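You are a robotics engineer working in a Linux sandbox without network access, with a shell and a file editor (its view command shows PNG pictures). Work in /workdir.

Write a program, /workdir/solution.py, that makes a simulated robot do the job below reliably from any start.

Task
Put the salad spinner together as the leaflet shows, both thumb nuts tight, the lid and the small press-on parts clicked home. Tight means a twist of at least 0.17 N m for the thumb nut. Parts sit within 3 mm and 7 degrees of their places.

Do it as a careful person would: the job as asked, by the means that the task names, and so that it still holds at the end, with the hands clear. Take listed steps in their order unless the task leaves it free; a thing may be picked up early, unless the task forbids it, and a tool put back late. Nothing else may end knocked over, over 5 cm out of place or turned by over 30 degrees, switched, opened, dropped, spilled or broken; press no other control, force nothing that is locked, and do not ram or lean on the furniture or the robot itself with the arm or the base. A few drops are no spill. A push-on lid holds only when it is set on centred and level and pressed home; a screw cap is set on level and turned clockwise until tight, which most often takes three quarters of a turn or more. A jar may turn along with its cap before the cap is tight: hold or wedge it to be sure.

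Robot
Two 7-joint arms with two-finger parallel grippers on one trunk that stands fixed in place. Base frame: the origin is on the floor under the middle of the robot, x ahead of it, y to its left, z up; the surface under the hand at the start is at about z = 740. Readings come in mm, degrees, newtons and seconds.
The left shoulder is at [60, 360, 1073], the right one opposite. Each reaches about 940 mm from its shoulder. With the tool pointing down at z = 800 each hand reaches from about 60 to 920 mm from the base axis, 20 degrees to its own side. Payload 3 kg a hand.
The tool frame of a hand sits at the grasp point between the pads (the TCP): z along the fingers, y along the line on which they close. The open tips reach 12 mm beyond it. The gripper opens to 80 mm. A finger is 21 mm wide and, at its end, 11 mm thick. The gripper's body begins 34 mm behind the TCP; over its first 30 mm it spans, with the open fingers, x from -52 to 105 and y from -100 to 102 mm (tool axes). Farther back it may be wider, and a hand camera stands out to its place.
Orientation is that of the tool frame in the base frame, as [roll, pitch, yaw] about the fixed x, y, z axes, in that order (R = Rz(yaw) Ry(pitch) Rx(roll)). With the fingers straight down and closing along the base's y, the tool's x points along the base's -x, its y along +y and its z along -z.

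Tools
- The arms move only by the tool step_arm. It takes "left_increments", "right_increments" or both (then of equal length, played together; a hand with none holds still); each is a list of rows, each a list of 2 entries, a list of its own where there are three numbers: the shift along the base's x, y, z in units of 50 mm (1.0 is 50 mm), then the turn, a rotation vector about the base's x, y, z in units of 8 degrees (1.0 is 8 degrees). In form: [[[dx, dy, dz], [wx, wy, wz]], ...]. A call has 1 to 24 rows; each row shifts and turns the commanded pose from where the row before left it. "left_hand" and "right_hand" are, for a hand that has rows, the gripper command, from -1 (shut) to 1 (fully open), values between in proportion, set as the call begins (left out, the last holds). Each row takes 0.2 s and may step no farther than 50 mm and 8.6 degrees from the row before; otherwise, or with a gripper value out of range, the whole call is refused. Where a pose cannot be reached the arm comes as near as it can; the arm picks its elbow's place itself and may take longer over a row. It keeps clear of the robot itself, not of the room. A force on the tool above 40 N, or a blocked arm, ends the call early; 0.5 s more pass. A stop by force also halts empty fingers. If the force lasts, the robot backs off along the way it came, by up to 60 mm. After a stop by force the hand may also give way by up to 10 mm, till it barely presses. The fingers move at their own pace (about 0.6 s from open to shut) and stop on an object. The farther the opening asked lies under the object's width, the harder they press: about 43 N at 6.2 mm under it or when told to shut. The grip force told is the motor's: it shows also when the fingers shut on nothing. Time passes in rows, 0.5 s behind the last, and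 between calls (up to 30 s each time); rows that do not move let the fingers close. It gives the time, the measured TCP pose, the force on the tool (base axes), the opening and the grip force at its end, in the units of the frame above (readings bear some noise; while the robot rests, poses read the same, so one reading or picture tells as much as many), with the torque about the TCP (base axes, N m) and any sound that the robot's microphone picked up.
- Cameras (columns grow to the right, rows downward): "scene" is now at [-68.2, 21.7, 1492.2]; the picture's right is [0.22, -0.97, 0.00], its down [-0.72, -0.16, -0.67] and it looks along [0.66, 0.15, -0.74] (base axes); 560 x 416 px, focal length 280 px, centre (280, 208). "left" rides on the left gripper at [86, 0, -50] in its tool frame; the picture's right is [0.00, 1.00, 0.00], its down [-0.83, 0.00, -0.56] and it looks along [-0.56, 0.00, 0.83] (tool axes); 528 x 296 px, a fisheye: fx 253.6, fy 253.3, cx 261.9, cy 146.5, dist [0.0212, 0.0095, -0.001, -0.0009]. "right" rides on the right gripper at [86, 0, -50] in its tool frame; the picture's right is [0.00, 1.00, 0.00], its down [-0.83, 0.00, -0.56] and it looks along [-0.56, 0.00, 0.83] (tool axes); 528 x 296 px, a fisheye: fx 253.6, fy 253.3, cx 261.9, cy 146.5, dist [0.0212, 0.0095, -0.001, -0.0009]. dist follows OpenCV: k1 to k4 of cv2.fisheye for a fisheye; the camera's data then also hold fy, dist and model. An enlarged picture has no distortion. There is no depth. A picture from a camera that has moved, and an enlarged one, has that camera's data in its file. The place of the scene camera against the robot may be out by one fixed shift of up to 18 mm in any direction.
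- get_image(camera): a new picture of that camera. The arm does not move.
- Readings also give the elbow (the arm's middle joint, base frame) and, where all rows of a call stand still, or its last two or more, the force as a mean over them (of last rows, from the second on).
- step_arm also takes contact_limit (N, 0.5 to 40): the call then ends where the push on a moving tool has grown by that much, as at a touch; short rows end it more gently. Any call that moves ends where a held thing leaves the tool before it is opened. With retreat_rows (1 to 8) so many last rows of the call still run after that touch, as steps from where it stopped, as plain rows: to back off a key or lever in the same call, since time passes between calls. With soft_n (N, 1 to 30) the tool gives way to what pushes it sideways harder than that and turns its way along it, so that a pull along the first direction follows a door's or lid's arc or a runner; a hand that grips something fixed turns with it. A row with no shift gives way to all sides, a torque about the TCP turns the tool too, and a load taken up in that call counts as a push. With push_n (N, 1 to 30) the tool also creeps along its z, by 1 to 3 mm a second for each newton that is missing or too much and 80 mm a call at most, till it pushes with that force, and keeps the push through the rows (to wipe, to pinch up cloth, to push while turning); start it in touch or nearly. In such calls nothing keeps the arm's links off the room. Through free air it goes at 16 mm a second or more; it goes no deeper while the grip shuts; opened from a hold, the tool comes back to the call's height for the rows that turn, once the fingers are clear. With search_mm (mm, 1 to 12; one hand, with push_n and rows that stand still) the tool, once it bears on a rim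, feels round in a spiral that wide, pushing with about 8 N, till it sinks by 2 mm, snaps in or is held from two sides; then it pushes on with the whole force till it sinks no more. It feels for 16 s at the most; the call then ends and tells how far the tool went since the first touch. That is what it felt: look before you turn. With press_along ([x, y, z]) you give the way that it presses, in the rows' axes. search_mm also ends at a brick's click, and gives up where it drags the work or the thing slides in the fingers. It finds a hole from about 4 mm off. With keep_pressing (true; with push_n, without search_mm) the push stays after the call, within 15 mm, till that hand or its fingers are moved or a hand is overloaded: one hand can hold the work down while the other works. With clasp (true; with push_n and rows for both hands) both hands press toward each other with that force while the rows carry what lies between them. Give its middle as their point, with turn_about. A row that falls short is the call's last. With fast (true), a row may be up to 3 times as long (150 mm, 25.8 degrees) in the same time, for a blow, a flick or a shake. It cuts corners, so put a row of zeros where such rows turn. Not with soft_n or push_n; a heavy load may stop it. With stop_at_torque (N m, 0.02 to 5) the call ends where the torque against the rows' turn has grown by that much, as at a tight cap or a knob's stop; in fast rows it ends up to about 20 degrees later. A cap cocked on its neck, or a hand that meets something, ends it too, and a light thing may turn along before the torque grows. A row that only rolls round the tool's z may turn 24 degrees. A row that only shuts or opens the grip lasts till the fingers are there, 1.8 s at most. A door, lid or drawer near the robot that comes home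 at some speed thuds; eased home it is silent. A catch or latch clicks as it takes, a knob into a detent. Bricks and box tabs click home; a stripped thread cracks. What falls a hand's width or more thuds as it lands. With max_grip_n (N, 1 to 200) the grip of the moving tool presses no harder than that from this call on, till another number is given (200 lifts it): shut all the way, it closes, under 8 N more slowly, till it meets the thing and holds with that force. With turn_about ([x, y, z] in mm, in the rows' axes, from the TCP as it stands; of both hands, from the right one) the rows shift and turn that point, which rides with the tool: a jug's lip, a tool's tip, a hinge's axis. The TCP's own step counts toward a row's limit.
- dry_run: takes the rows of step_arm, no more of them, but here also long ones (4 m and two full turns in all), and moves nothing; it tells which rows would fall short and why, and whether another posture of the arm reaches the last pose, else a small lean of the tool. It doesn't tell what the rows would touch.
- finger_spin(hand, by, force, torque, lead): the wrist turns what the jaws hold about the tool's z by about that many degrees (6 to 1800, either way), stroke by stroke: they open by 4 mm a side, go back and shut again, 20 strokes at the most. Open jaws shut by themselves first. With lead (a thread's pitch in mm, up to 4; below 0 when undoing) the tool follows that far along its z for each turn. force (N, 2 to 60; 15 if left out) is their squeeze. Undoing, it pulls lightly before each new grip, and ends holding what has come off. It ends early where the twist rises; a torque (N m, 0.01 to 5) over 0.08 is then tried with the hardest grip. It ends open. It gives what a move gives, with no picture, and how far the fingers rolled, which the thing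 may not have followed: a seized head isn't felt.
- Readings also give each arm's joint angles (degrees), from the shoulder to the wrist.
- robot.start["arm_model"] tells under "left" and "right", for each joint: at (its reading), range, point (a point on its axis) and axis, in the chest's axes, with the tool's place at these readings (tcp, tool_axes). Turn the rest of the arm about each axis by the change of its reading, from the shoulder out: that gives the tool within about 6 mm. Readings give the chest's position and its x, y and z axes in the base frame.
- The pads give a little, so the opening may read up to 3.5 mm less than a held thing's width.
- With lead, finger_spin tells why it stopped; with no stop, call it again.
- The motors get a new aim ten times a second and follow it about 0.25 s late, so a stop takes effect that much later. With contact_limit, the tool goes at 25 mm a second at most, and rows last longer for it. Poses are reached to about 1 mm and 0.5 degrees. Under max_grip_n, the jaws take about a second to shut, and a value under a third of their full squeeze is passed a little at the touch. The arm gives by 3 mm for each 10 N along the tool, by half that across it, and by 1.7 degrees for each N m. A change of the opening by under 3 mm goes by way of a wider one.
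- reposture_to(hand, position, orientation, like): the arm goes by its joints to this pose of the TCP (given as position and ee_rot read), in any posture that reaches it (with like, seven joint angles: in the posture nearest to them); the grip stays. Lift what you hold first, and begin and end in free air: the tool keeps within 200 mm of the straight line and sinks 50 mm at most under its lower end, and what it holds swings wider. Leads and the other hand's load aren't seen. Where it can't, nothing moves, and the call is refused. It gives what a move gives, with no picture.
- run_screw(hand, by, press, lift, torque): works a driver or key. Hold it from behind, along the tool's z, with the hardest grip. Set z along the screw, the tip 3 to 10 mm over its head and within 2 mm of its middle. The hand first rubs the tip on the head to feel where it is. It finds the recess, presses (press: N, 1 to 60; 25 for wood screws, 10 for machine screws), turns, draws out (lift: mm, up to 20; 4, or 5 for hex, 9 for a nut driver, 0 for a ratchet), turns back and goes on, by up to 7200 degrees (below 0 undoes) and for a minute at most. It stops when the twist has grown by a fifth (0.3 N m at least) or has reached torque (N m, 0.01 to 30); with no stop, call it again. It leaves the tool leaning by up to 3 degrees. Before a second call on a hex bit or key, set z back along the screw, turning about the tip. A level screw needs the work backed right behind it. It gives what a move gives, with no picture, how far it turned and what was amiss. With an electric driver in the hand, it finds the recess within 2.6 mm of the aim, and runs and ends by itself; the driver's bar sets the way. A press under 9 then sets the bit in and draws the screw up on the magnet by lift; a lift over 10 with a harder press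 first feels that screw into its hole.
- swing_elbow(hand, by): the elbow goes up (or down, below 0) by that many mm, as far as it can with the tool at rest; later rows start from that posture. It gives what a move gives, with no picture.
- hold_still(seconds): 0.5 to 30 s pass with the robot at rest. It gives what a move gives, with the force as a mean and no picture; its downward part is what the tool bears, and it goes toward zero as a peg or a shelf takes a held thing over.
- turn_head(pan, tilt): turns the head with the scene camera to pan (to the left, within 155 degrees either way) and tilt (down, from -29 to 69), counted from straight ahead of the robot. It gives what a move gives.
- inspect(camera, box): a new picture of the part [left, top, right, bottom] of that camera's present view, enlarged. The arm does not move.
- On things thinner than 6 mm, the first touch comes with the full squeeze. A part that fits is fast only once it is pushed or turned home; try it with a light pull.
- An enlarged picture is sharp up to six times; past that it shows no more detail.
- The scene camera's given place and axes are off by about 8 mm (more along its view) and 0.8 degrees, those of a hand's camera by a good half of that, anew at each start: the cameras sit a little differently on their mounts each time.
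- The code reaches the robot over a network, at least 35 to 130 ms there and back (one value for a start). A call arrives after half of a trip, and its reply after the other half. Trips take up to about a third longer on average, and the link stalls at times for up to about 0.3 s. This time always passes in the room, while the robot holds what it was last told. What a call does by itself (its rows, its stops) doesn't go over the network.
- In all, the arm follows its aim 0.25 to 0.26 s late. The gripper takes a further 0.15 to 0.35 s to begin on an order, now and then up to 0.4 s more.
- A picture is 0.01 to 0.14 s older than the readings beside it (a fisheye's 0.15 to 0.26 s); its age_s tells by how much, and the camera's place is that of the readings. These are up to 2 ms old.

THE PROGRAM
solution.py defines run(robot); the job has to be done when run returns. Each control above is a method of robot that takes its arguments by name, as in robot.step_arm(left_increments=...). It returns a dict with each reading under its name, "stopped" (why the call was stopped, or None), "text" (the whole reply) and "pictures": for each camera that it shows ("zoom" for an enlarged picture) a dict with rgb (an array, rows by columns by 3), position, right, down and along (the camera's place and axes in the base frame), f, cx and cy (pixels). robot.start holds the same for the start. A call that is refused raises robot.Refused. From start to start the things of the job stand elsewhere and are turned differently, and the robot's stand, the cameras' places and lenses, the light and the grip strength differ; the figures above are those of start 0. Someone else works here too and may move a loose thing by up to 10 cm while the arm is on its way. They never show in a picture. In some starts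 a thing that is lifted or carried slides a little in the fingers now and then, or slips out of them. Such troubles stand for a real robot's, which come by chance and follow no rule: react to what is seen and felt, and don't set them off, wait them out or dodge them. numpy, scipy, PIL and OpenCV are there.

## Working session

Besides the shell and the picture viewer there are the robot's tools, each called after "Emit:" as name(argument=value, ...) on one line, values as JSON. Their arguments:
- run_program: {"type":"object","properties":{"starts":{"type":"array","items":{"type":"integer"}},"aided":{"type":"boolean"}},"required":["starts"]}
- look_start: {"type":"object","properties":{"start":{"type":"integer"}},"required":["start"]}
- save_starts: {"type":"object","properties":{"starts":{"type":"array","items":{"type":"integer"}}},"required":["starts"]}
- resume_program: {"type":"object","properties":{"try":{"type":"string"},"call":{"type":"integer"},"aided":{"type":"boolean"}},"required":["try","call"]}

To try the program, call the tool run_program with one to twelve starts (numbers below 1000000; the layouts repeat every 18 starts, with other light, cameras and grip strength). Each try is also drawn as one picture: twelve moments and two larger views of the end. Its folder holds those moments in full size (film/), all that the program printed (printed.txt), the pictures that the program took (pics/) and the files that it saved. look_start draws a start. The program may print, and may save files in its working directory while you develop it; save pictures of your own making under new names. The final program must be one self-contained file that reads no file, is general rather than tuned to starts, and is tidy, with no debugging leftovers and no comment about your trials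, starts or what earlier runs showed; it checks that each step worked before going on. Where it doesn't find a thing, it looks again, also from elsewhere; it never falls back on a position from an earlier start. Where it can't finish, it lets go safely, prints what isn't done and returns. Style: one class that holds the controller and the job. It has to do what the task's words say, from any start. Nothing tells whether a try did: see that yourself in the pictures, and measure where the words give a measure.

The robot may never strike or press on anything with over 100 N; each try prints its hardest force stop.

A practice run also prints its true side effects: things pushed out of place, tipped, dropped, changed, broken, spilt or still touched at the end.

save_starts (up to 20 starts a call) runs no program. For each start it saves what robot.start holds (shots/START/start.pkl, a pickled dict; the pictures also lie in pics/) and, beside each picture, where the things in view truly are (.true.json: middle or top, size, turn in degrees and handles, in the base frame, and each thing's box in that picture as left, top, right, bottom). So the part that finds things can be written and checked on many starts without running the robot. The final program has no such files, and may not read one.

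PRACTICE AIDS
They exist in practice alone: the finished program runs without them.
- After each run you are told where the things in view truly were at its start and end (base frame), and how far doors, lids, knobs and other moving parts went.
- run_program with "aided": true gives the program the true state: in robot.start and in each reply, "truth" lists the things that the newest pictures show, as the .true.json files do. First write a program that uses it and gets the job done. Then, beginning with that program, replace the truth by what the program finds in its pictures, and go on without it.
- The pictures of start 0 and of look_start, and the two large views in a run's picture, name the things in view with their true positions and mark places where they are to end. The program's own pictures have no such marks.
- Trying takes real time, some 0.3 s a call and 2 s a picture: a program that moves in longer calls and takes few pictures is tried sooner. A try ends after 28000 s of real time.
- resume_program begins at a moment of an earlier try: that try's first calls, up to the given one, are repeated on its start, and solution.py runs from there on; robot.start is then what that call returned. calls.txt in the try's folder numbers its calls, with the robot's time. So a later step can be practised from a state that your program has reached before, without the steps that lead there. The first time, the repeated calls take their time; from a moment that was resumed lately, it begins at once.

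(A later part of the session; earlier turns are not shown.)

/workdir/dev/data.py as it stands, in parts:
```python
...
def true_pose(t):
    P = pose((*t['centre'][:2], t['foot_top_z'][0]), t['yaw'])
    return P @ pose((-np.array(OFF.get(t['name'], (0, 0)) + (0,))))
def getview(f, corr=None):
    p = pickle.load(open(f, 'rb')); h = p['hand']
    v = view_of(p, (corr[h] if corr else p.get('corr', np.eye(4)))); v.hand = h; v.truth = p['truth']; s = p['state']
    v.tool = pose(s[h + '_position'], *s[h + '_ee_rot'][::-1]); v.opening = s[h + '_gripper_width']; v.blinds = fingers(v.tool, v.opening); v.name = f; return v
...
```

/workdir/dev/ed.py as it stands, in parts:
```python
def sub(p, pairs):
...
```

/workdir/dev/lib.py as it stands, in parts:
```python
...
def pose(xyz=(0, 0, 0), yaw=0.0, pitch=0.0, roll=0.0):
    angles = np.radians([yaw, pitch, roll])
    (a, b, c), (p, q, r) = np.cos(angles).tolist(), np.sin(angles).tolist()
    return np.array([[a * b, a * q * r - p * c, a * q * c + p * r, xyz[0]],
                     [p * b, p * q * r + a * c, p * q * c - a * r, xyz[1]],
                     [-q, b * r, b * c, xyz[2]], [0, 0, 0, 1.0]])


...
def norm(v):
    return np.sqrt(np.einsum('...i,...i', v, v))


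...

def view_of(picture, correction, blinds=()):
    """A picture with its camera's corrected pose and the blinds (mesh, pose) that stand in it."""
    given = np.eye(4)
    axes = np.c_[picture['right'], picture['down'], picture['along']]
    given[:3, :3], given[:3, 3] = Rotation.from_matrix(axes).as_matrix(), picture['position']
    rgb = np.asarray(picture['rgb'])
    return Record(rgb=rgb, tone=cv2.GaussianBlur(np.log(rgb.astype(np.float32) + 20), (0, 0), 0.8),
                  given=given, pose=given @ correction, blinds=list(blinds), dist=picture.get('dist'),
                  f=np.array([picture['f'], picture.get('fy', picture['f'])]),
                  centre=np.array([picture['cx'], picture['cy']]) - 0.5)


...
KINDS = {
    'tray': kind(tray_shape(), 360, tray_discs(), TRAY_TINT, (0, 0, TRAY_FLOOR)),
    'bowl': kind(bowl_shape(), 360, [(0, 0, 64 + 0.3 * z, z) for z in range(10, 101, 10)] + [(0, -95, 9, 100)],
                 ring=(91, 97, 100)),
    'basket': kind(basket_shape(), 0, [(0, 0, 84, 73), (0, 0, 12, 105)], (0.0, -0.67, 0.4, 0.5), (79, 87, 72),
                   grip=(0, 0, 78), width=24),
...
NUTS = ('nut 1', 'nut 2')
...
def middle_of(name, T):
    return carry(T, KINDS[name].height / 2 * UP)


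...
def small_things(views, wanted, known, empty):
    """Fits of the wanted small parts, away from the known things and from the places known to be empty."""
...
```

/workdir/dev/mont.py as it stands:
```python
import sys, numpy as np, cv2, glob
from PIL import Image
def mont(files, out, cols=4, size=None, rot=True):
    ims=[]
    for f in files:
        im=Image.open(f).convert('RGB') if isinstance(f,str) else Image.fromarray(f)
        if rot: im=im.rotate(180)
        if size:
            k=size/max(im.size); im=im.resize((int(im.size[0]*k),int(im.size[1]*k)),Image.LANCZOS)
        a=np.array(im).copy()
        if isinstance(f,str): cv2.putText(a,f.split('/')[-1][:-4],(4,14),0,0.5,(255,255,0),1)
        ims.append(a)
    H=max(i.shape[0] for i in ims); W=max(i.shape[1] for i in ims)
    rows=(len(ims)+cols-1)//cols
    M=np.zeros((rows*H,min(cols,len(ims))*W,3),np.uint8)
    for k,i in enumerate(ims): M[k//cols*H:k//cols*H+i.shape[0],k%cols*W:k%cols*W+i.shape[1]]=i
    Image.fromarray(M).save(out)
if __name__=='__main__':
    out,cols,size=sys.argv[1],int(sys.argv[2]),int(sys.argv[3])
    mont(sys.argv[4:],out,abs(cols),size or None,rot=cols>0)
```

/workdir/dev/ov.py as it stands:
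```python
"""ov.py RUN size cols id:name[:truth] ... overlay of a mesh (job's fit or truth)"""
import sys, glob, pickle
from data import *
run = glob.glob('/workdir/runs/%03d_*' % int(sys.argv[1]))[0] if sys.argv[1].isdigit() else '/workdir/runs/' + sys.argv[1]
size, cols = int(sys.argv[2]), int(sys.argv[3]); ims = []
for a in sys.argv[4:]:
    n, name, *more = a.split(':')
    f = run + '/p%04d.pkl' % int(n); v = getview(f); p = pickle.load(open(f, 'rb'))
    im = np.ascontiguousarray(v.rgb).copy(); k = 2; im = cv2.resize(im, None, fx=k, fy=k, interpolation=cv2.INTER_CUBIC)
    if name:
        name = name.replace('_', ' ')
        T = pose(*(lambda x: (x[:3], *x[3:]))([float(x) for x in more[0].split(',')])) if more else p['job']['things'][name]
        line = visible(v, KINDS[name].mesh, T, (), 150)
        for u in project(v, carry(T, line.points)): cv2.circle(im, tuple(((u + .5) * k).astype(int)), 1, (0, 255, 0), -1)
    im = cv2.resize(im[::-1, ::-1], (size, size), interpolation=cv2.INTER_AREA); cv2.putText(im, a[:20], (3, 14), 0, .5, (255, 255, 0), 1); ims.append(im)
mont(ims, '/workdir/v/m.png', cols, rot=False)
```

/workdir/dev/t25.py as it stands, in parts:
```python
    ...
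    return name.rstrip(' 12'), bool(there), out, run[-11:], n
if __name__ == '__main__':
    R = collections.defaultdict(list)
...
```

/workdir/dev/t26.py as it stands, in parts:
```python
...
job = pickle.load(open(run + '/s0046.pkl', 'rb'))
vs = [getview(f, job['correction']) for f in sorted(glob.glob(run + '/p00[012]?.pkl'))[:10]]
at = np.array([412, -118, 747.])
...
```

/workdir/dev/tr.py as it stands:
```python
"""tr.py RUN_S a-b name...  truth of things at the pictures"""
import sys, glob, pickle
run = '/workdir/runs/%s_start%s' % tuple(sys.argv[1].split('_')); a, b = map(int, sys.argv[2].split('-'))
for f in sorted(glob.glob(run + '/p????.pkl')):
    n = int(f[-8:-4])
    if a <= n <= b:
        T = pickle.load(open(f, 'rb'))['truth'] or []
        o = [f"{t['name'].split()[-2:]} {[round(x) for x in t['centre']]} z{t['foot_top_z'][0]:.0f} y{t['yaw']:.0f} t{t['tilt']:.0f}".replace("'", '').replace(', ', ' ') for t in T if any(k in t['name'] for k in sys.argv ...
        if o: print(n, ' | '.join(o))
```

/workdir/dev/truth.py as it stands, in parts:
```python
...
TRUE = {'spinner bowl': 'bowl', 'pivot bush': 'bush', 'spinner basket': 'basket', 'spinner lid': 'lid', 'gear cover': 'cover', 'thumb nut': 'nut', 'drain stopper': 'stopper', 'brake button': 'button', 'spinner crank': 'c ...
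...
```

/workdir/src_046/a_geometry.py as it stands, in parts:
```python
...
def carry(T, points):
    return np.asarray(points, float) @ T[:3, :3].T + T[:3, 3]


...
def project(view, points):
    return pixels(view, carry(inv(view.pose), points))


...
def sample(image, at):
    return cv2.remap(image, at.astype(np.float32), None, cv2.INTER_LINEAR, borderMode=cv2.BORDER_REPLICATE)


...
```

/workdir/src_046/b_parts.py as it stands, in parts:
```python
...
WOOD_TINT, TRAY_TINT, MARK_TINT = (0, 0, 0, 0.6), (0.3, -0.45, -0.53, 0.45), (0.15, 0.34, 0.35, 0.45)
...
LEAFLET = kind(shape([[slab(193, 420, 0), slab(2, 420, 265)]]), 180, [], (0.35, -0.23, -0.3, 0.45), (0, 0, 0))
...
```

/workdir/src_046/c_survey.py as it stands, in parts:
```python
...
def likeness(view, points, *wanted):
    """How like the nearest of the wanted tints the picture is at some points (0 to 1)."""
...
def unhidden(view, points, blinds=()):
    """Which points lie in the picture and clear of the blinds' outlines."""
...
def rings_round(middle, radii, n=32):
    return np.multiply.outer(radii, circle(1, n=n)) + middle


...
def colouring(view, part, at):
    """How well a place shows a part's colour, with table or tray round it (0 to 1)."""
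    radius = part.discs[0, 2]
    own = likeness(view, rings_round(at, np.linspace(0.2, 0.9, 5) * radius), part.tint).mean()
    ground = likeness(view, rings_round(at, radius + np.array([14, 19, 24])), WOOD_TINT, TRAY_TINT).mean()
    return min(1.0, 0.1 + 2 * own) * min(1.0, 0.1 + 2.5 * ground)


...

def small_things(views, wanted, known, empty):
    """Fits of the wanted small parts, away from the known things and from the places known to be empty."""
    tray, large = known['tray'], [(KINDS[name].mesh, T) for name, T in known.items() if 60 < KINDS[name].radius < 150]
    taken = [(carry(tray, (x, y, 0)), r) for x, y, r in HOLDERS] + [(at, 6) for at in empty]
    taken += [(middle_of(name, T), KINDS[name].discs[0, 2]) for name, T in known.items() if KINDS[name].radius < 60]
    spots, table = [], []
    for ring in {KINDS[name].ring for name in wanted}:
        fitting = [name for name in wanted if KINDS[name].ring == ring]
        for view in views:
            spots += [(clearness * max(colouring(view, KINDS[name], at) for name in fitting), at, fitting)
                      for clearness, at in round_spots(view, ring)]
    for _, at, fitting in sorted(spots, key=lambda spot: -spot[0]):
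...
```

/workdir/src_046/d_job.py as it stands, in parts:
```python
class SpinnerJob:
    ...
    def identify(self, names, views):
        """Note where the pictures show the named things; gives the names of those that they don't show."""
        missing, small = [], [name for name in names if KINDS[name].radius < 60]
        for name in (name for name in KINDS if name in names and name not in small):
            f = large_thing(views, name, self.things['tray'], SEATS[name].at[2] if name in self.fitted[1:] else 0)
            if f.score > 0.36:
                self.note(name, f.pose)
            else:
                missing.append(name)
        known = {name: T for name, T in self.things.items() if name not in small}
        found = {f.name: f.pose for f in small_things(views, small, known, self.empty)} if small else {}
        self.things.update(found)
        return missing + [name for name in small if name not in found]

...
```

View /workdir/v/m.png

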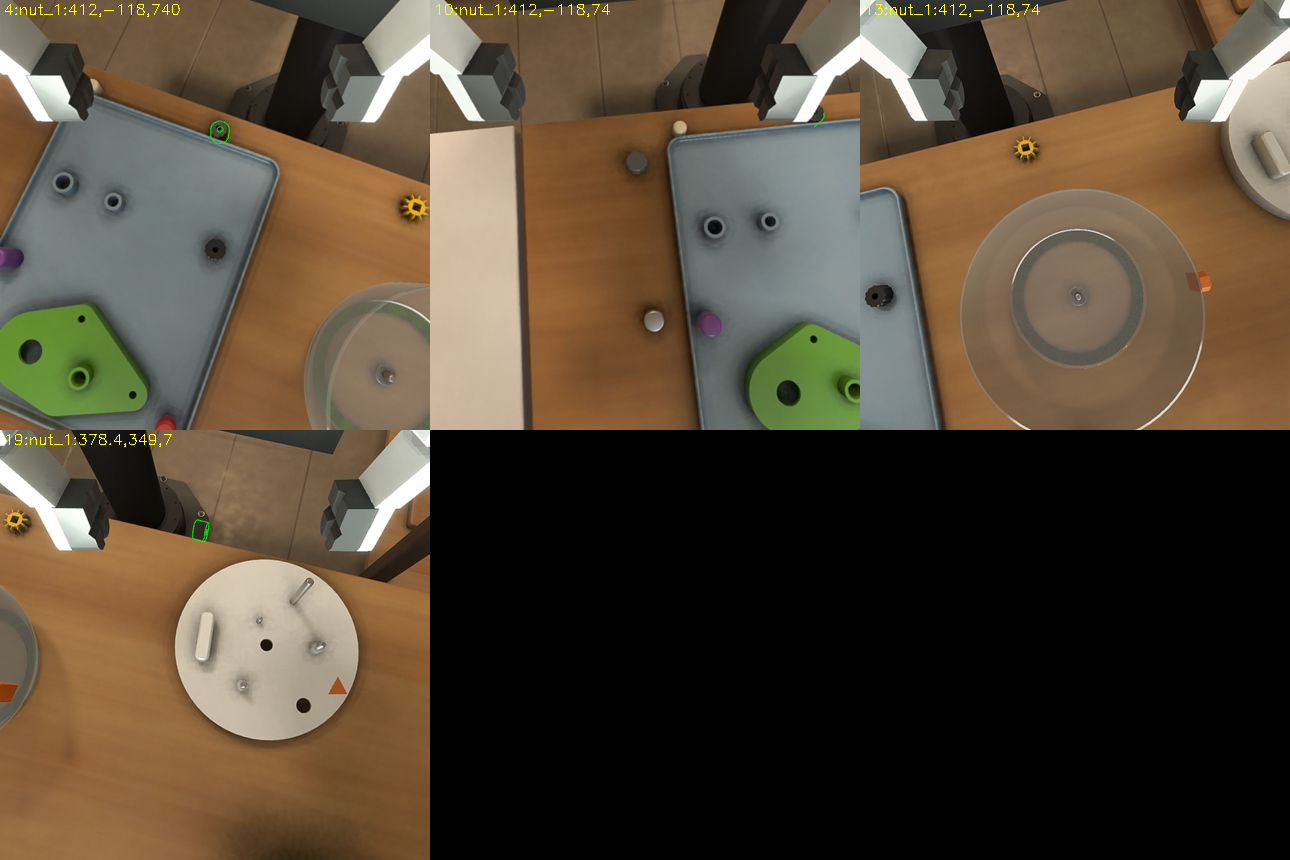

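```bash
cd /workdir/dev; export OMP_NUM_THREADS=1 OPENBLAS_NUM_THREADS=1; cat truth.py; cat > t27.py <<'EOF'
"""survey test on recorded whole runs: worth of true parts, of false candidates"""
from data import *
import lib
from multiprocessing import Pool
def surveys():
    out = []
    for r in sorted(glob.glob('/workdir/runs/0[345]*_start*')):
        s = sorted(glob.glob(r + '/s00[3-7]?.pkl')); ps = sorted(glob.glob(r + '/p00[012]?.pkl'))[:10]
        if s and len(ps) == 10 and ps[0].endswith('p0004.pkl') and pickle.load(open(ps[0], 'rb'))['truth']: out.append((r, s[0], ps))
    return out
def load(a):
    r, s, ps = a
    job = pickle.load(open(s, 'rb')); vs = [getview(f, job['correction']) for f in ps]
    T = {}
    for v in vs[::-1]:
        for t in v.truth:
            n = TRUE.get(t['name'], t['name'])
            if n == 'nut': n = 'nut 1' if 'nut 1' not in T or norm(np.subtract(T['nut 1']['centre'], t['centre'])) < 5 else 'nut 2'
            T[n] = t
    return job, vs, T
def one(a):
    job, vs, T = load(a); small = [n for n in KINDS if KINDS[n].radius < 60]
    known = {n: P for n, P in job['things'].items() if n not in small}
    seen = []
    def spy(views, name, at, radius=9):
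        f = J(views, name, at, radius); seen.append(f); return f
    lib.judged = spy
    found = small_things(vs, small, known, [])
    out = [a[0].split('/')[-1].replace('start', '')]
    def near(f, n): return n in T and norm(middle_of(f.name, f.pose)[:2] - T[n]['centre'][:2]) < (22 if n == 'crank' else 8)
    for n in small:
        f = [f for f in found if f.name == n]
        if not f: out.append(f'MISS {n}'); continue
        f = f[0]
        if not any(near(f, m) for m in (NUTS if n in NUTS else (n,))): out.append(f'WRONG {n} {f.worth:.2f} {f.pose[:2, 3].round()}')
        elif f.worth < 0.6: out.append(f'{n} {f.worth:.2f}')
    false = [f for f in seen if f.worth > 0.3 and not any(near(f, n) for n in small)]
    out += [f'| {f.name} {f.worth:.2f} {f.pose[:2, 3].round()}' for f in sorted(false, key=lambda f: -f.worth)[:2]]
    return ' '.join(out)
J = lib.judged
if __name__ == '__main__':
    for r in Pool(2).imap(one, surveys()): print(r, flush=True)
EOF
timeout 550 python t27.py
```

```text
import json, glob, numpy as np
TRUE = {'spinner bowl': 'bowl', 'pivot bush': 'bush', 'spinner basket': 'basket', 'spinner lid': 'lid', 'gear cover': 'cover', 'thumb nut': 'nut', 'drain stopper': 'stopper', 'brake button': 'button', 'spinner crank': 'crank', 'spinner grip': 'grip', 'axle cap': 'cap', 'gear tray': 'tray', 'spinner leaflet': 'leaflet'}
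def merged(lists):
    out = {}
    for l in lists:
        for t in l or []: out[(t['name'], tuple(np.round(np.array(t['centre']) / 4)) if 'nut' in t['name'] else 0)] = dict(t, name=TRUE.get(t['name'], t['name']))
    return list(out.values())
def truth(s):
    ls = [json.load(open(f)) for f in glob.glob(f'/workdir/shots/{s}/pics/*.true.json')]
    return merged([l if isinstance(l, list) else l['things'] for l in ls])
037_0 | cap 0.47 [904. 144.] | cap 0.46 [897. 334.]
037_11 | nut 1 0.56 [379. -74.] | nut 2 0.56 [379. -74.]
037_13 | bush 0.49 [911. 383.] | cap 0.48 [908. 427.]
037_17 | nut 1 0.49 [ 528. -179.] | nut 2 0.49 [ 528. -179.]
037_2 | bush 0.49 [954. 507.] | cap 0.43 [894. 106.]
037_4 | bush 0.45 [917. 121.] | cap 0.44 [916. 124.]
039_1 large gear 0.54 | bush 0.48 [ 496. -372.] | cap 0.40 [971. 371.]
039_11 | nut 1 0.55 [379. -74.] | nut 2 0.55 [379. -74.]
039_14 | cap 0.51 [834. 304.] | bush 0.44 [849.  16.]
039_2 | bush 0.50 [938. 408.] | cap 0.50 [939. 408.]
039_6 | bush 0.47 [907. 239.] | cap 0.46 [909. 244.]
039_8 | bush 0.43 [ 872. -106.] | cap 0.43 [908. 145.]
043_1 large gear 0.55 | bush 0.48 [ 494. -370.] | bush 0.39 [970. 396.]
043_14 | cap 0.49 [835. 304.] | cap 0.45 [836. 245.]
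046_19 large gear 0.58 | bush 0.43 [971. 303.] | bush 0.38 [974. 262.]
046_25 | cap 0.52 [935. 128.] | bush 0.50 [935. 128.]
046_27 crank 0.57 idler gear 0.51 | cap 0.46 [921. 134.] | bush 0.43 [912. 184.]
046_28 WRONG nut 1 0.54 [378. 349.] | cap 0.54 [838. 266.] | nut 1 0.54 [378. 349.]
046_29 | nut 1 0.58 [377. -22.] | nut 2 0.58 [377. -22.]
046_30 | cap 0.49 [922. 205.] | bush 0.43 [921. -48.]
046_31 | cap 0.51 [913. 185.] | bush 0.51 [911. 185.]
046_32 | bush 0.58 [851. 145.] | cap 0.53 [850. 144.]
046_33 | cap 0.47 [956. 219.] | bush 0.45 [ 494. -371.]
```

```bash
cd /workdir/dev; export OMP_NUM_THREADS=1 OPENBLAS_NUM_THREADS=1; python - <<'EOF'
from ed import sub
sub('c_survey.py', [
("""    \"\"\"How well a place shows a part's colour, with table or tray round it (0 to 1).\"\"\"""", """    \"\"\"How well a place shows a part's colour, with table or tray on every side of it (0 to 1).\"\"\""""),
("""    ground = likeness(view, rings_round(at, radius + np.array([14, 19, 24])), WOOD_TINT, TRAY_TINT).mean()
    return min(1.0, 0.1 + 2 * own) * min(1.0, 0.1 + 2.5 * ground)
""", """    ground = likeness(view, rings_round(at, radius + np.array([14, 19, 24])), WOOD_TINT, TRAY_TINT).mean(0)
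    worst_side = ndimage.uniform_filter1d(ground, len(ground) // 2, mode='wrap').min()
    return min(1.0, 0.1 + 2 * own) * min(1.0, 0.1 + 2.5 * ground.mean(), 0.1 + 4 * worst_side)
"""),
("def small_things(views, wanted, known, empty):", "def small_things(views, wanted, known, leaflet, empty):"),
("""    tray, large = known['tray'], [(KINDS[name].mesh, T) for name, T in known.items() if 60 < KINDS[name].radius < 150]
""", """    tray, large = known['tray'], [(LEAFLET.mesh, leaflet)]
    large += [(KINDS[name].mesh, T) for name, T in known.items() if 60 < KINDS[name].radius < 150]
"""),
])
sub('d_job.py', [("small_things(views, small, known, self.empty)", "small_things(views, small, known, self.leaflet, self.empty)")])
EOF
sed -i "s/small_things(vs, small, known, \[\])/small_things(vs, small, known, job['leaflet'], [])/" t27.py; cd ..; python dev/build.py h.py e10.py; cd dev; timeout 550 python t27.py
```

```text
037_0 | bush 0.40 [ 446. -371.] | cap 0.37 [ 449. -370.]
037_11 | nut 1 0.31 [378. 349.] | nut 2 0.31 [378. 349.]
037_13 | stopper 0.33 [802. 103.] | cap 0.32 [495. 117.]
037_17 | nut 1 0.49 [ 528. -179.] | nut 2 0.49 [ 528. -179.]
037_2 | stopper 0.31 [ 555. -210.]
037_4 | cap 0.30 [814.  -6.] | cap 0.30 [ 814. -223.]
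039_1 large gear 0.54 | bush 0.38 [ 496. -372.] | stopper 0.34 [657.  57.]
039_11 | nut 1 0.30 [379. 335.] | nut 2 0.30 [379. 335.]
039_14 | stopper 0.40 [ 491. -283.] | cap 0.39 [ 488. -294.]
039_2
039_6
039_8 | cap 0.31 [495. -43.]
043_1 large gear 0.55 | bush 0.38 [ 494. -370.] | stopper 0.36 [657.  56.]
043_14 | stopper 0.38 [ 491. -282.] | cap 0.37 [ 489. -294.]
046_19 large gear 0.58 | bush 0.37 [ 494. -370.] | stopper 0.36 [658.  51.]
046_25 | bush 0.35 [ 497. -371.] | stopper 0.31 [854.  44.]
046_27 crank 0.57 idler gear 0.51 | cap 0.44 [ 448. -371.] | bush 0.43 [ 444. -372.]
046_28 nut 2 0.47 | stopper 0.40 [748. -49.] | nut 1 0.39 [378. 137.]
046_29 | nut 1 0.44 [379. 139.] | nut 2 0.44 [379. 139.]
046_30 | bush 0.33 [ 447. -437.] | cap 0.32 [ 449. -435.]
046_31 | cap 0.34 [556. 140.] | stopper 0.33 [801. 103.]
046_32 | stopper 0.32 [482. -42.] | nut 1 0.31 [429. 712.]
046_33 | bush 0.40 [ 494. -371.] | cap 0.37 [528.  58.]
```

```bash
cd /workdir/dev; export OMP_NUM_THREADS=1 OPENBLAS_NUM_THREADS=1; cat > t28.py <<'EOF'
from t27 import *
def two(a):
    job, vs, T = load(a); rows = []
    for n, t in T.items():
        if n not in KINDS or KINDS[n].radius > 60: continue
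        part = KINDS[n]; at = np.array(t['centre'], float)
        if n == 'crank': at = carry(true_pose({**t, 'name': 'crank'}), (0, 0, 13))
        for v in vs:
            if unhidden(v, rings_round(at, [16])).mean() > .95:
                pts = rings_round(at, np.linspace(0.2, 0.9, 5) * part.discs[0, 2]); own = likeness(v, pts, part.tint).mean()
                tint = np.median(sample(v.tint, project(v, pts)).reshape(-1, 3), 0)
                g = likeness(v, rings_round(at, part.discs[0, 2] + np.array([14, 19, 24])), WOOD_TINT, TRAY_TINT).mean(0)
                rows.append((n.rstrip(' 12'), own, *tint, g.mean(), ndimage.uniform_filter1d(g, 16, mode='wrap').min(), a[0][-12:]))
    return rows
if __name__ == '__main__':
    rows = sum(Pool(2).map(two, surveys()), [])
    for n in sorted({r[0] for r in rows}):
        A = np.array([r[1:7] for r in rows if r[0] == n], float)
        print(n, len(A), 'tint', KINDS.get(n, KINDS['nut 1']).tint, '\n   own', np.percentile(A[:, 0], [0, 5, 50]), 'b', np.percentile(A[:, 1], [2, 50, 98]), 'rg', np.percentile(A[:, 2], [2, 50, 98]), 'gb', np.percentile(A[:, 3], [2, 50, 98]), 'ground', np.percentile(A[:, 4], [0, 5]), np.percentile(A[:, 5], [0, 5]))
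    for r in sorted((r for r in rows if r[0] == 'nut'), key=lambda r: r[1])[:6]: print(np.array(r[1:7]), r[7])
EOF
timeout 500 python t28.py
```

```text
bush 52 tint (0.65, -0.27, -0.28, 0.3) 
   own [0.23 0.38 0.69] b [0.48 0.7  0.93] rg [-0.33 -0.25 -0.18] gb [-0.36 -0.28 -0.18] ground [0.23 0.45] [0.21 0.37]
button 56 tint (-0.11, 0.8, -0.27, 0.35) 
   own [0.22 0.33 0.56] b [-0.36 -0.18  0.05] rg [0.62 0.78 0.9 ] gb [-0.36 -0.27 -0.09] ground [0.2  0.47] [0.11 0.38]
cap 48 tint (0.35, -0.26, -0.34, 0.5) 
   own [0.12 0.2  0.53] b [0.02 0.43 0.86] rg [-0.33 -0.23 -0.12] gb [-0.43 -0.33 -0.18] ground [0.06 0.25] [0.05 0.14]
crank 47 tint (0.65, -0.29, -0.38, 0.35) 
   own [0.14 0.19 0.37] b [-0.32 -0.08  0.51] rg [-0.33 -0.23 -0.15] gb [-0.41 -0.33 -0.23] ground [0.34 0.51] [0.27 0.37]
grip 58 tint (0.18, 0.1, -0.98, 0.35) 
   own [0.21 0.27 0.59] b [-0.23  0.14  0.34] rg [-0.02  0.09  0.21] gb [-1.06 -0.95 -0.78] ground [0.24 0.42] [0.19 0.35]
idler gear 57 tint (-0.05, -0.64, -0.93, 0.35) 
   own [0.02 0.07 0.53] b [-0.23 -0.07  0.25] rg [-0.69 -0.58 -0.37] gb [-0.97 -0.9  -0.74] ground [0.06 0.33] [0.06 0.21]
large gear 50 tint (-0.09, 0.34, 0.3, 0.3) 
   own [0.18 0.21 0.41] b [-0.36 -0.19  0.16] rg [0.24 0.33 0.47] gb [0.18 0.3  0.59] ground [0.25 0.28] [0.21 0.24]
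nut 109 tint (-0.6, -0.25, -0.36, 0.28) 
   own [0.1  0.21 0.53] b [-0.83 -0.53 -0.27] rg [-0.3  -0.24 -0.15] gb [-0.43 -0.36 -0.24] ground [0.21 0.37] [0.17 0.26]
small gear 57 tint (0.2, -0.11, 0.7, 0.35) 
   own [0.19 0.21 0.34] b [-0.29 -0.13  0.26] rg [-0.15 -0.06  0.02] gb [0.4  0.71 0.96] ground [0.33 0.44] [0.2  0.37]
stopper 54 tint (0.0, -0.32, -0.4, 0.25) 
   own [0.2  0.37 0.64] b [-0.14  0.09  0.23] rg [-0.38 -0.3  -0.23] gb [-0.49 -0.42 -0.32] ground [0.21 0.33] [0.2  0.27]
[ 0.1  -0.23 -0.14 -0.24  0.84  0.8 ] s/037_start0
[ 0.15 -0.28 -0.14 -0.26  0.51  0.24] /037_start17
[ 0.16 -0.28 -0.16 -0.22  0.5   0.45] /046_start28
[ 0.19 -0.6  -0.15 -0.23  0.36  0.34] s/039_start6
[ 0.19 -0.44 -0.15 -0.25  0.53  0.4 ] s/043_start1
[ 0.2  -0.41 -0.16 -0.25  0.57  0.47] s/039_start1
```

```bash
cd /workdir; cat > dev/sc.py <<'EOF'
"""sc.py RUN  lowest scores by purpose"""
import sys, glob, re, collections
res = collections.defaultdict(list)
for r in sorted(glob.glob(f'/workdir/runs/{sys.argv[1]}_*')):
    who, best = None, {}
    for l in open(r + '/log.txt'):
        m = re.match(r'#(\d+) \d+s (.*)', l)
        if not m: continue
        if ' inspect picture<' in l: who = l.split('picture<')[1].split('<')[0].split(' ')[0]
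        elif 'locate' in l:
            n = re.search(r'locate ([\w ]+?) \[', l)[1]; s = float(re.search(r'score ([\d.]+)', l)[1])
            key = (who, 'any' if who == 'examine' else n, r.split('start')[1] + ':' + m[1]); 
            if s >= best.get(key, (0,))[0]: best[key] = (s, n)
    for (who, n, at), (s, nn) in best.items(): res[who, n].append((s, at + (' ' + nn if n == 'any' else '')))
for k in sorted(res):
    if k[0] in ('calibrate', 'from_above'): continue
    v = sorted(res[k]); print(*k, len(v), 'med %.2f' % v[len(v) // 2][0], '; '.join('%.2f %s' % x for x in v[:14 if k[1] == 'any' else 3] if x[0] < 0.55))
EOF
python dev/sc.py 046
```

```text
aim basket 12 med 0.62 0.53 20:82
aim bowl 12 med 0.49 0.33 20:65; 0.37 24:68; 0.39 31:66
aim bush 12 med 0.87 
aim button 12 med 0.85 
aim cap 11 med 0.85 
aim cover 14 med 0.84 0.35 21:332; 0.53 28:324
aim crank 22 med 0.74 
aim detail basket 18 med 0.76 
aim detail large gear 11 med 0.80 0.00 19:646; 0.00 20:581; 0.00 33:570
aim grip 11 med 0.87 
aim idler gear 12 med 0.64 
aim large gear 12 med 0.64 
aim lid 147 med 0.77 0.16 24:607; 0.48 20:147; 0.50 24:654
aim nut 1 23 med 0.82 
aim small gear 18 med 0.62 
aim stopper 11 med 0.76 
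check basket 12 med 0.79 
check bush 12 med 0.82 
check button 11 med 0.90 
check cap 11 med 0.75 
check cover 13 med 0.84 0.48 24:312
check crank 11 med 0.78 
check grip 11 med 0.91 
check idler gear 12 med 0.73 
check large gear 12 med 0.75 
check lid 116 med 0.76 0.42 20:254; 0.42 24:312; 0.49 19:256
check small gear 12 med 0.72 
check stopper 11 med 0.98 
examine any 238 med 0.69 0.12 19:51 nut 1; 0.12 28:507 cap; 0.13 28:367 stopper; 0.13 28:595 stopper; 0.41 28:589 cap; 0.44 21:601 stopper; 0.45 28:549 cap; 0.47 28:541 nut 1; 0.48 25:640 grip; 0.48 28:358 nut 1; 0.49 21:319 cover; 0.50 20:480 button; 0.51 27:556 stopper; 0.52 25:112 small gear
regrip lid 236 med 0.74 
regrip nut 1 236 med 0.78 
sight_seat detail bowl 12 med 0.60 0.54 29:95
sight_seat detail large gear 11 med 0.79 
sight_seat lid 11 med 0.89 
```

```bash
cd /workdir; python dev/lg.py 046_24 146-157 303-316 598-610 | cut -c1-200
```

```text
#146 l travel<aim [598.3 238.7 896.2] [179.8 0.4 -92.3] F [0.6 -0.3 -0.6] w 28 
#147 locate small gear [598.5 236.7 881.6 138.8 -0.4 0.2] moved [0.5 -1.3 -0.4 -0 0.4 -2.8] score 0.55 243 
#147 locate small gear [598.7 237.9 880.6 138.2 -0.1 0.1] moved [0.7 -0 4.6 -0.1 0.2 -3.3] score 0.61 247 
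#147 locate lid [599.4 236.1 828 -88.5] moved [0.7 0.3 0 0.] score 0.60 231 
#147 locate lid [599.3 236 828 -88.7] moved [-0.1 -0.1 0 0 0 -0.1] score 0.59 231 
#148 l sink<aim [600.9 237.4 875.3] [-179.9 0.3 -155.7] F [0.6 0 0.2] w 28 {'stopped': 'row 9 (left hand): TOUCH'} 
#155 FAILED small gear the left arm was stopped: stopped in row 1 (left hand): the force on the tool passed its limit at 43 N (the readings are from after the stop); the commanded pose is no
#156 l travel<put_down [602.8 237.7 904.3] [-179.1 0.3 -167.1] F [1.2 0.8 0.5] w 28 
#157 l travel<put_down [491.3 438.7 952.8] [-179.8 0.5 130.4] F [1.2 0.3 -0.4] w 28 
#303 l sink<work_in [598.9 230.9 886.1] [179.9 8 118.1] F [-0.5 -2.8 0.7] w 18.3 {'stopped': 'row 5 (left hand): TOUCH'} 
#304 l work_in<put_in [597.2 232.5 889] [-179.5 7.8 117.8] F [0.8 -1.7 -0.7] w 18.3 
#306 l sink<work_in [597.9 232.3 886.1] [-179.6 7.9 117.8] F [0 -1 0.8] w 18.3 {'stopped': 'row 3 (left hand): TOUCH'} 
#307 l work_in<put_in [597.6 233 889.1] [180 8.1 117.8] F [0.3 -1.6 0] w 18.3 
#309 l sink<work_in [597.5 232 885.9] [180 8 117.7] F [-3 -0.5 1.2] w 18.3 {'stopped': 'row 4 (left hand): TOUCH'} 
#310 l squeeze<let_go [597.5 232.1 885.9] [180 8 117.7] F [0.2 -0.4 -0.4] w 26.7 
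#311 l check<insert [597.2 232.7 931.1] [180 8 117.7] F [-0.7 -0.5 -0.6] w 26.7 
#312 locate lid [594.7 234.6 828 -93.9] moved [-2.8 2.4 0 0 0 -1.6] score 0.42 301 
#312 locate lid [594.6 234.8 828 -92.8] moved [-0 0.2 0 0 0 1.] score 0.40 294 
#312 locate lid [594.6 234.6 828 -93.7] moved [-2.5 2.4 0 0 0 34.5] score 0.40 299 
#312 locate lid [594.6 234.8 828 -92.8] moved [-0 0.2 0 0 0 1.] score 0.40 294 
#312 FAILED cover the cover does not sit at home [([587 219 866] [844 888] -96 6)] 
#312 INSERT cover 
#312 PLAN cover [596.9 235.5 853 -95.4 4.2 -1.1] cost 1 ('left' array([597.3 233.2 885.4 -20.4 0  180.]) (0 2) None) 
#313 l travel<fetch [598.8 232.3 948.7] [-179.9 0.2 -20.6] F [0.3 -1.2 0.1] w 30.2 
#314 l travel<fetch [596.9 232.9 934.5] [-179.9 0.3 -20.5] F [0 -0.5 0.8] w 30.2 
#315 l travel<fetch [597.5 233 924.6] [-179.9 -0.3 -20.1] F [0.1 0.2 0.1] w 30.2 
#316 locate cover [596.7 235.1 853.9 -95.3 5.3 0.6] moved [-0.2 -0.4 0.9 0.9 -1.8 -0.] score 0.86 323 
#598 l squeeze<close_on [460.2 30 770.1] [179.9 -0.1 -1.6] F [0 0.4 0.6] w 17.8 
#599 l travel<aim [460.1 30.4 799.7] [179.9 -0.1 -1.6] F [-0.4 -0.8 -0.2] w 17.8 
#600 l travel<aim [525.8 184.8 965.1] [179.9 0.1 157.6] F [-0.6 0.2 -0.4] w 17.8 
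#601 l travel<aim [573.4 299.1 965] [179.9 0 -85.2] F [0.3 -0.5 0.1] w 17.8 
#602 l swing_elbow lift_elbow<travel [573.4 299.1 965] [179.8 0 -84.6] F [0.1 0.3 0.1] w 17.8 
#603 l swing_elbow lift_elbow<travel [573.4 299.1 964.9] [179.8 0 -84.6] F [0.2 -1 0.8] w 17.8 
#604 l swing_elbow lift_elbow<travel [573.4 299.1 965] [179.8 0 -84.6] F [0.8 -0.3 0.9] w 17.8 
#605 l travel<aim [571.9 302.2 950.7] [179.9 0 -84.6] F [-0.4 -0.8 -0.3] w 17.8 
#606 l travel<aim [572.9 301.8 913.8] [179.9 0 -85.1] F [-0.4 0.3 -1.5] w 17.8 
#607 locate button [573.7 300.9 883.4 -85.1 0.5 0.2] moved [1.6 0.7 -0.3 0.4 -0.2 0.] score 0.91 229 
#607 locate button [570.4 300.1 882 -85.1 0.1 0.7] moved [-1.8 -0.1 4.3 0 -0.7 -0.] score 0.26 256 
#607 locate lid [567.3 297.2 828 -104.6] moved [-4.2 -3.3 0 0 0 -0.1] score 0.14 210 
#607 locate lid [566.1 295.1 828 -104.6] moved [-1.2 -2.1 0 0 0 -0.] score 0.13 214 
#607 FAILED button the spinner is no longer where it was [([573 300 895] [884 907] -32 1)] 
#608 l travel<put_down [571.2 302.4 944.2] [179.9 0 -85.1] F [0 0.7 0] w 17.8 
#609 l travel<put_down [549.3 -1.1 964.7] [179.8 0.1 84.1] F [-1.1 1.3 -0.5] w 17.8 
#610 l swing_elbow lift_elbow<travel [549.4 -1.7 964.8] [180 0 83.7] F [0.6 0 0.3] w 17.8 
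```

```bash
cd /workdir; grep -E "^#(14[0-9]|15[0-5]) " runs/046_start24/log.txt | sed 's/  */ /g; s/<insert.*\[\([0-9]*\.[0-9], [0-9-]*\.[0-9], [0-9]*\.[0-9]\] \[\)/ [\1/' | cut -c1-220; cd dev; python tr.py 046_24 140-150 "small gear" basket; python ov.py 046_start24 640 2 147:basket
```

```text
#140 266s l sink<grasp<fetch<put_in [490.4, 440.1, 760.7] [179.9, 0.2, 131.0] F [0.6, 0.0, 1.2] M [-0.01, 0.03, 0.02] w 39.1 
#141 267s l sink<grasp<fetch<put_in [490.2, 438.7, 754.2] [179.8, 0.3, 131.0] F [-0.5, -0.7, 0.3] M [-0.02, -0.01, 0.03] w 39.1 
#142 268s l squeeze<close_on<grasp<fetch<put_in<inse [490.2, 438.8, 754.2] [179.8, 0.3, 131.1] F [0.2, 0.0, -0.4] M [-0.02, 0.03, 0.03] w 28.3 
#143 269s l travel<aim<put_in [489.4, 438.8, 784.8] [179.8, 0.3, 131.0] F [0.0, -0.1, -0.5] M [0.0, 0.01, 0.01] w 28.3 
#144 274s l travel<aim<put_in [600.5, 237.9, 954.3] [180.0, -0.1, -92.3] F [0.8, 0.7, -0.2] M [0.01, 0.02, -0.01] w 28.0 
#145 275s l travel<aim<put_in [597.6, 238.3, 937.8] [179.9, 0.4, -91.8] F [-0.5, -0.1, 1.2] M [-0.01, -0.02, 0.02] w 28.0 
#146 278s l travel<aim<put_in [598.3, 238.7, 896.2] [179.8, 0.4, -92.3] F [0.6, -0.3, -0.6] M [0.01, 0.0, 0.0] w 28.0 
#147 278s l inspect picture<aim<put_in [598.3, 238.7, 896.2] [179.8, 0.4, -92.3] F [0.6, -0.3, -0.6] M [0.01, 0.0, 0.0] w 28.0 
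#147 278s locate small gear [598.5 236.7 881.6 138.8 -0.4 0.2] moved [ 0.5 -1.3 -0.4 -0. 0.4 -2.8] score 0.55 243
#147 278s locate small gear [598.7 237.9 880.6 138.2 -0.1 0.1] moved [ 0.7 -0. 4.6 -0.1 0.2 -3.3] score 0.61 247
#147 278s locate lid [599.4 236.1 828. -88.5 0. 0. ] moved [0.7 0.3 0. 0. 0. 0. ] score 0.60 231
#147 278s locate lid [599.3 236. 828. -88.7 0. 0. ] moved [-0.1 -0.1 0. 0. 0. -0.1] score 0.59 231
#147 278s locate lid [599.3 236. 828. -88.7 0. 0. ] moved [-0.1 -0.1 0. 0. 0. -0.1] score 0.59 231
#147 278s locate detail basket [599.2 237.1 749.6 -25.8 0. 0. ] moved [ 0.6 -0.7 0. 0. 0. 15.5] score 0.76 400
#148 281s l sink<aim<put_in [600.9, 237.4, 875.3] [-179.9, 0.3, -155.7] F [0.6, 0.0, 0.2] M [0.04, -0.02, 0.03] w 28.0 {'stopped': 'row 9 (left hand): TOUCH'}
#149 282s l settle<aim<put_in [602.6, 237.2, 875.6] [-179.1, 0.3, -166.4] F [4.3, -3.1, 7.4] M [-0.33, 0.15, 0.33] w 28.0 
#150 282s l settle<aim<put_in [602.6, 237.1, 875.4] [-179.0, 0.3, -166.7] F [6.3, -1.7, 10.8] M [-0.64, 0.22, 0.33] w 28.0 
#151 283s l settle<aim<put_in [602.9, 237.1, 875.3] [-179.1, 0.3, -166.9] F [1.9, -2.7, 19.5] M [-1.09, 0.2, 0.13] w 28.0 
#152 284s l settle<aim<put_in [602.7, 236.9, 874.7] [-178.7, 0.4, -167.0] F [8.6, -4.1, 21.7] M [-1.23, 0.37, 0.49] w 28.0 
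#153 285s l settle<aim<put_in [601.8, 237.2, 874.7] [-178.9, 0.4, -166.6] F [8.6, -3.7, 26.8] M [-1.49, 0.32, 0.62] w 28.0 
#154 286s l settle<aim<put_in [602.2, 237.2, 874.6] [-178.9, 0.5, -167.0] F [8.7, -4.3, 29.9] M [-1.56, 0.45, 0.74] w 28.0 
#155 286s l settle<aim<put_in [603.8, 237.2, 875.3] [-179.0, 0.3, -167.3] F [0.9, 0.8, 1.3] M [0.0, 0.06, 0.02] w 28.0 {'stopped': 'row 1 (left hand): the force on the tool passed its limit at 43 N (the readings are from
#155 286s FAILED small gear the left arm was stopped: stopped in row 1 (left hand): the force on the tool passed its limit at 43 N (the readings are from after the stop); the commanded pose is now the measured one [([603
#155 286s SAVED fail
147 [spinner basket] [599 238 802] z750 y-116 t0 | [small gear] [598 237 886] z881 y137 t0
```

View /workdir/v/m.png

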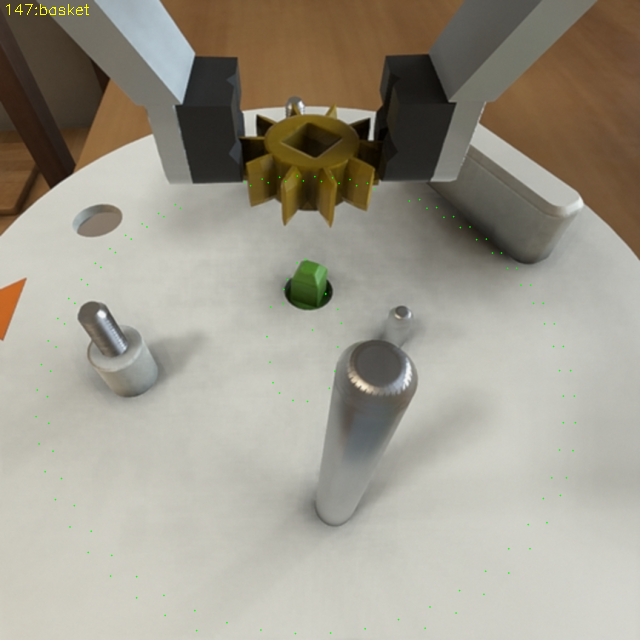

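```bash
cd /workdir; python dev/lg.py 046_31 "/PLAN small|FAILED" | cut -c1-200; python dev/lg.py 046_31 187-193 | cut -c1-170; python dev/lg.py 046_33 "/PLAN small|FAILED" | cut -c1-200;  python dev/lg.py 046_19 "/PLAN bush|FAILED" | cut -c1-200; python dev/lg.py 046_27 "/PLAN stopper|FAILED"| cut -c1-200; python dev/lg.py 046_27 515-522 | cut -c1-170; cd dev; python tr.py 046_27 510-522 stopper bowl
```

```text
#126 PLAN small gear [643.2 -35.2 744 86.7] cost 0 ('left' array([643.2 -35.2 759  -39.3 0  180.]) (0 0) None) 
#131 FAILED small gear the small gear is no longer where it was [([679 16 749] [744 754] 86 0)] 
#161 PLAN small gear [680.4 17.2 744 12.8] cost 0 ('left' array([680.4 17.2 759  -41.2 0  180.]) (0 0) array([650  -60  744  138.6 0  0.])) 
#177 PLAN small gear [650 -60 744 138.6] cost 0 ('left' array([650  -60  759  -23.4 0  180.]) (0 0) None) 
#193 FAILED small gear the small gear met something on its way [([577 293 870] [865 875] 64 0)] 
#226 PLAN small gear [649.1 -62.8 744 137.6] cost 0 ('left' array([649.1 -62.8 759  -24.4 0  180.]) (0 0) None) 
#187 l travel<aim [648.8 -61.2 787.6] [-179.8 0.2 -23.3] F [0.1 -0.1 -0.5] w 28.2 
#188 l travel<aim [595.4 196.5 952.9] [179.9 -0.6 130.4] F [0.1 -0.5 -0.6] w 28.2 
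#189 l travel<aim [576.6 293.2 955.1] [179.6 -0.3 -172.5] F [0.2 -0.4 0.1] w 28.2 
#190 l travel<aim [575.7 292.7 938.1] [-179.9 0.3 -172.5] F [0 0.4 0.8] w 28.2 
#191 l travel<aim [576.7 292.1 896.5] [-179.8 -0.3 -172.5] F [-0.5 0 0.4] w 28.2 
#192 locate small gear [576.3 291.9 882.7 -118.6 -1 -0.6] moved [-0.2 -0 0.2 -0.3 0.7 0.] score 0.64 249 
#192 locate small gear [576.5 292 880.1 -117.8 -0.5 0.1] moved [-0 0.1 3.6 -0.2 -0.1 0.9] score 0.39 254 
#192 locate lid [577.6 293.7 828 -98.2] moved [-0 0.6 0 0 0 0.2] score 0.58 285 
#192 locate lid [577.6 293.7 828 -98.2] moved [-0 0 0 0 0 -0.] score 0.58 284 
#193 l sink<aim [576.8 293.1 879.1] [179.6 0.3 -170.1] F [0.4 1 0.6] w 28.2 {'stopped': 'row 6 (left hand): TOUCH'} 
#193 FAILED small gear the small gear met something on its way [([577 293 870] [865 875] 64 0)] 
#117 PLAN small gear [671.8 -173.5 744 61.6] cost 30.1 ('right' array([670.1 -169.9 762.9 -64.4 30  180.]) (-4 0) array([590  -40  744  -22.9 0  0.])) 
#134 PLAN small gear [590 -40 744 -22.9] cost 0 ('left' array([590  -40  759  -4.9 0  180.]) (0 0) None) 
#143 FAILED small gear the small gear is no longer where it was [([600 30 749] [744 754] 154 0)] 
#169 PLAN small gear [599.2 29.7 744 45.3] cost 2.2 ('left' array([599.2 29.7 761  99.3 0  180.]) (0 2) None) 
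#46 PLAN bush [678.7 39.6 744 0.1] cost 6.9 ('left' array([678.7 39.6 766  -104.9 0  -180.]) (0 6) None) 
#51 FAILED bush the bush is no longer where it was [([732 10 752] [744 760] -177 0)] 
#85 PLAN bush [730.8 9.9 744 0.1] cost 3 ('left' array([730.8 9.9 766  0.1 0  180.]) (0 6) None) 
#516 PLAN stopper [702.7 120.9 740 -0.4] cost 4.8 ('left' array([702.7 120.9 764  -30.4 0  180.]) (0 0) None) 
#522 FAILED stopper the fingers met something on their way to the stopper [([703 122 751] [740 762] 40 0)] 
#548 PLAN stopper [703 120.6 740 -0.2] cost 2 ('right' array([703  120.6 767.4 -75.2 24  180.]) (0 0) array([710 0 744 0.])) 
#568 PLAN stopper [710 0 744 0.] cost 0 ('left' array([710 0 768 0 0 180.]) (0 0) None) 
#515 l check<insert [583.8 230.8 936.5] [179.5 0.3 -20.1] F [0.6 -0.4 0.4] w 26.2 
#516 locate lid [584.4 230.1 828 -99.9] moved [-0.1 -0.4 0 0 0 0.1] score 0.67 238 
#516 locate lid [584.6 229.6 828 -100.2] moved [0.2 -0.5 0 0 0 -0.3] score 0.70 238 
#516 locate button [583.9 230 858.7 -20 -0.8 -0.5] moved [-0.6 0.4 -1.4 -0.7 -0.6 0.5] score 0.95 152 
#516 FITTED button clicks 0 [584.6 229.6 860.1 -20.] [([585 230 871] [860 883] 161 0)] 
#516 INSERT stopper 
#516 PLAN stopper [702.7 120.9 740 -0.4] cost 4.8 ('left' array([702.7 120.9 764  -30.4 0  180.]) (0 0) None) 
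#517 l travel<fetch [700.7 123.2 946.6] [179.9 -0.2 -30.4] F [-0.6 0.4 -0.3] w 34.6 
#518 l travel<fetch [704.6 120.5 934.8] [-179.7 0 -30.4] F [-0.4 0.3 -0.2] w 34.6 
#519 l travel<fetch [703.4 119.7 804.7] [179.9 -0.3 -30.4] F [-0.7 -0.4 -0.1] w 34.6 
#520 locate cap [700.8 120.1 740 0.4] moved [-2 -0.8 0 0 0 0.4] score 0.29 300 
#520 locate stopper [702.8 121.4 740 2.8] moved [0.1 0.6 0 0 0 2.8] score 0.74 278 
#520 locate stopper [689.8 126.4 745.9 -21.4 60 0.] moved [-22.4 5.5 0 -0 0 158.6] score 0.53 260 
#522 l sink<grasp [702.7 122.5 773.6] [179.9 0.1 -27.6] F [-0.1 0.1 0.7] w 34.6 {'stopped': 'row 8 (left hand): TOUCH'} 
#522 FAILED stopper the fingers met something on their way to the stopper [([703 122 751] [740 762] 40 0)] 
510 [spinner bowl] [580 231 790] z740 y-100 t0 | [drain stopper] [703 122 751] z740 y40 t0
516 [spinner bowl] [580 231 790] z740 y-101 t0 | [drain stopper] [703 122 751] z740 y40 t0
520 [spinner bowl] [580 231 790] z740 y-101 t0 | [drain stopper] [703 122 751] z740 y40 t0
```

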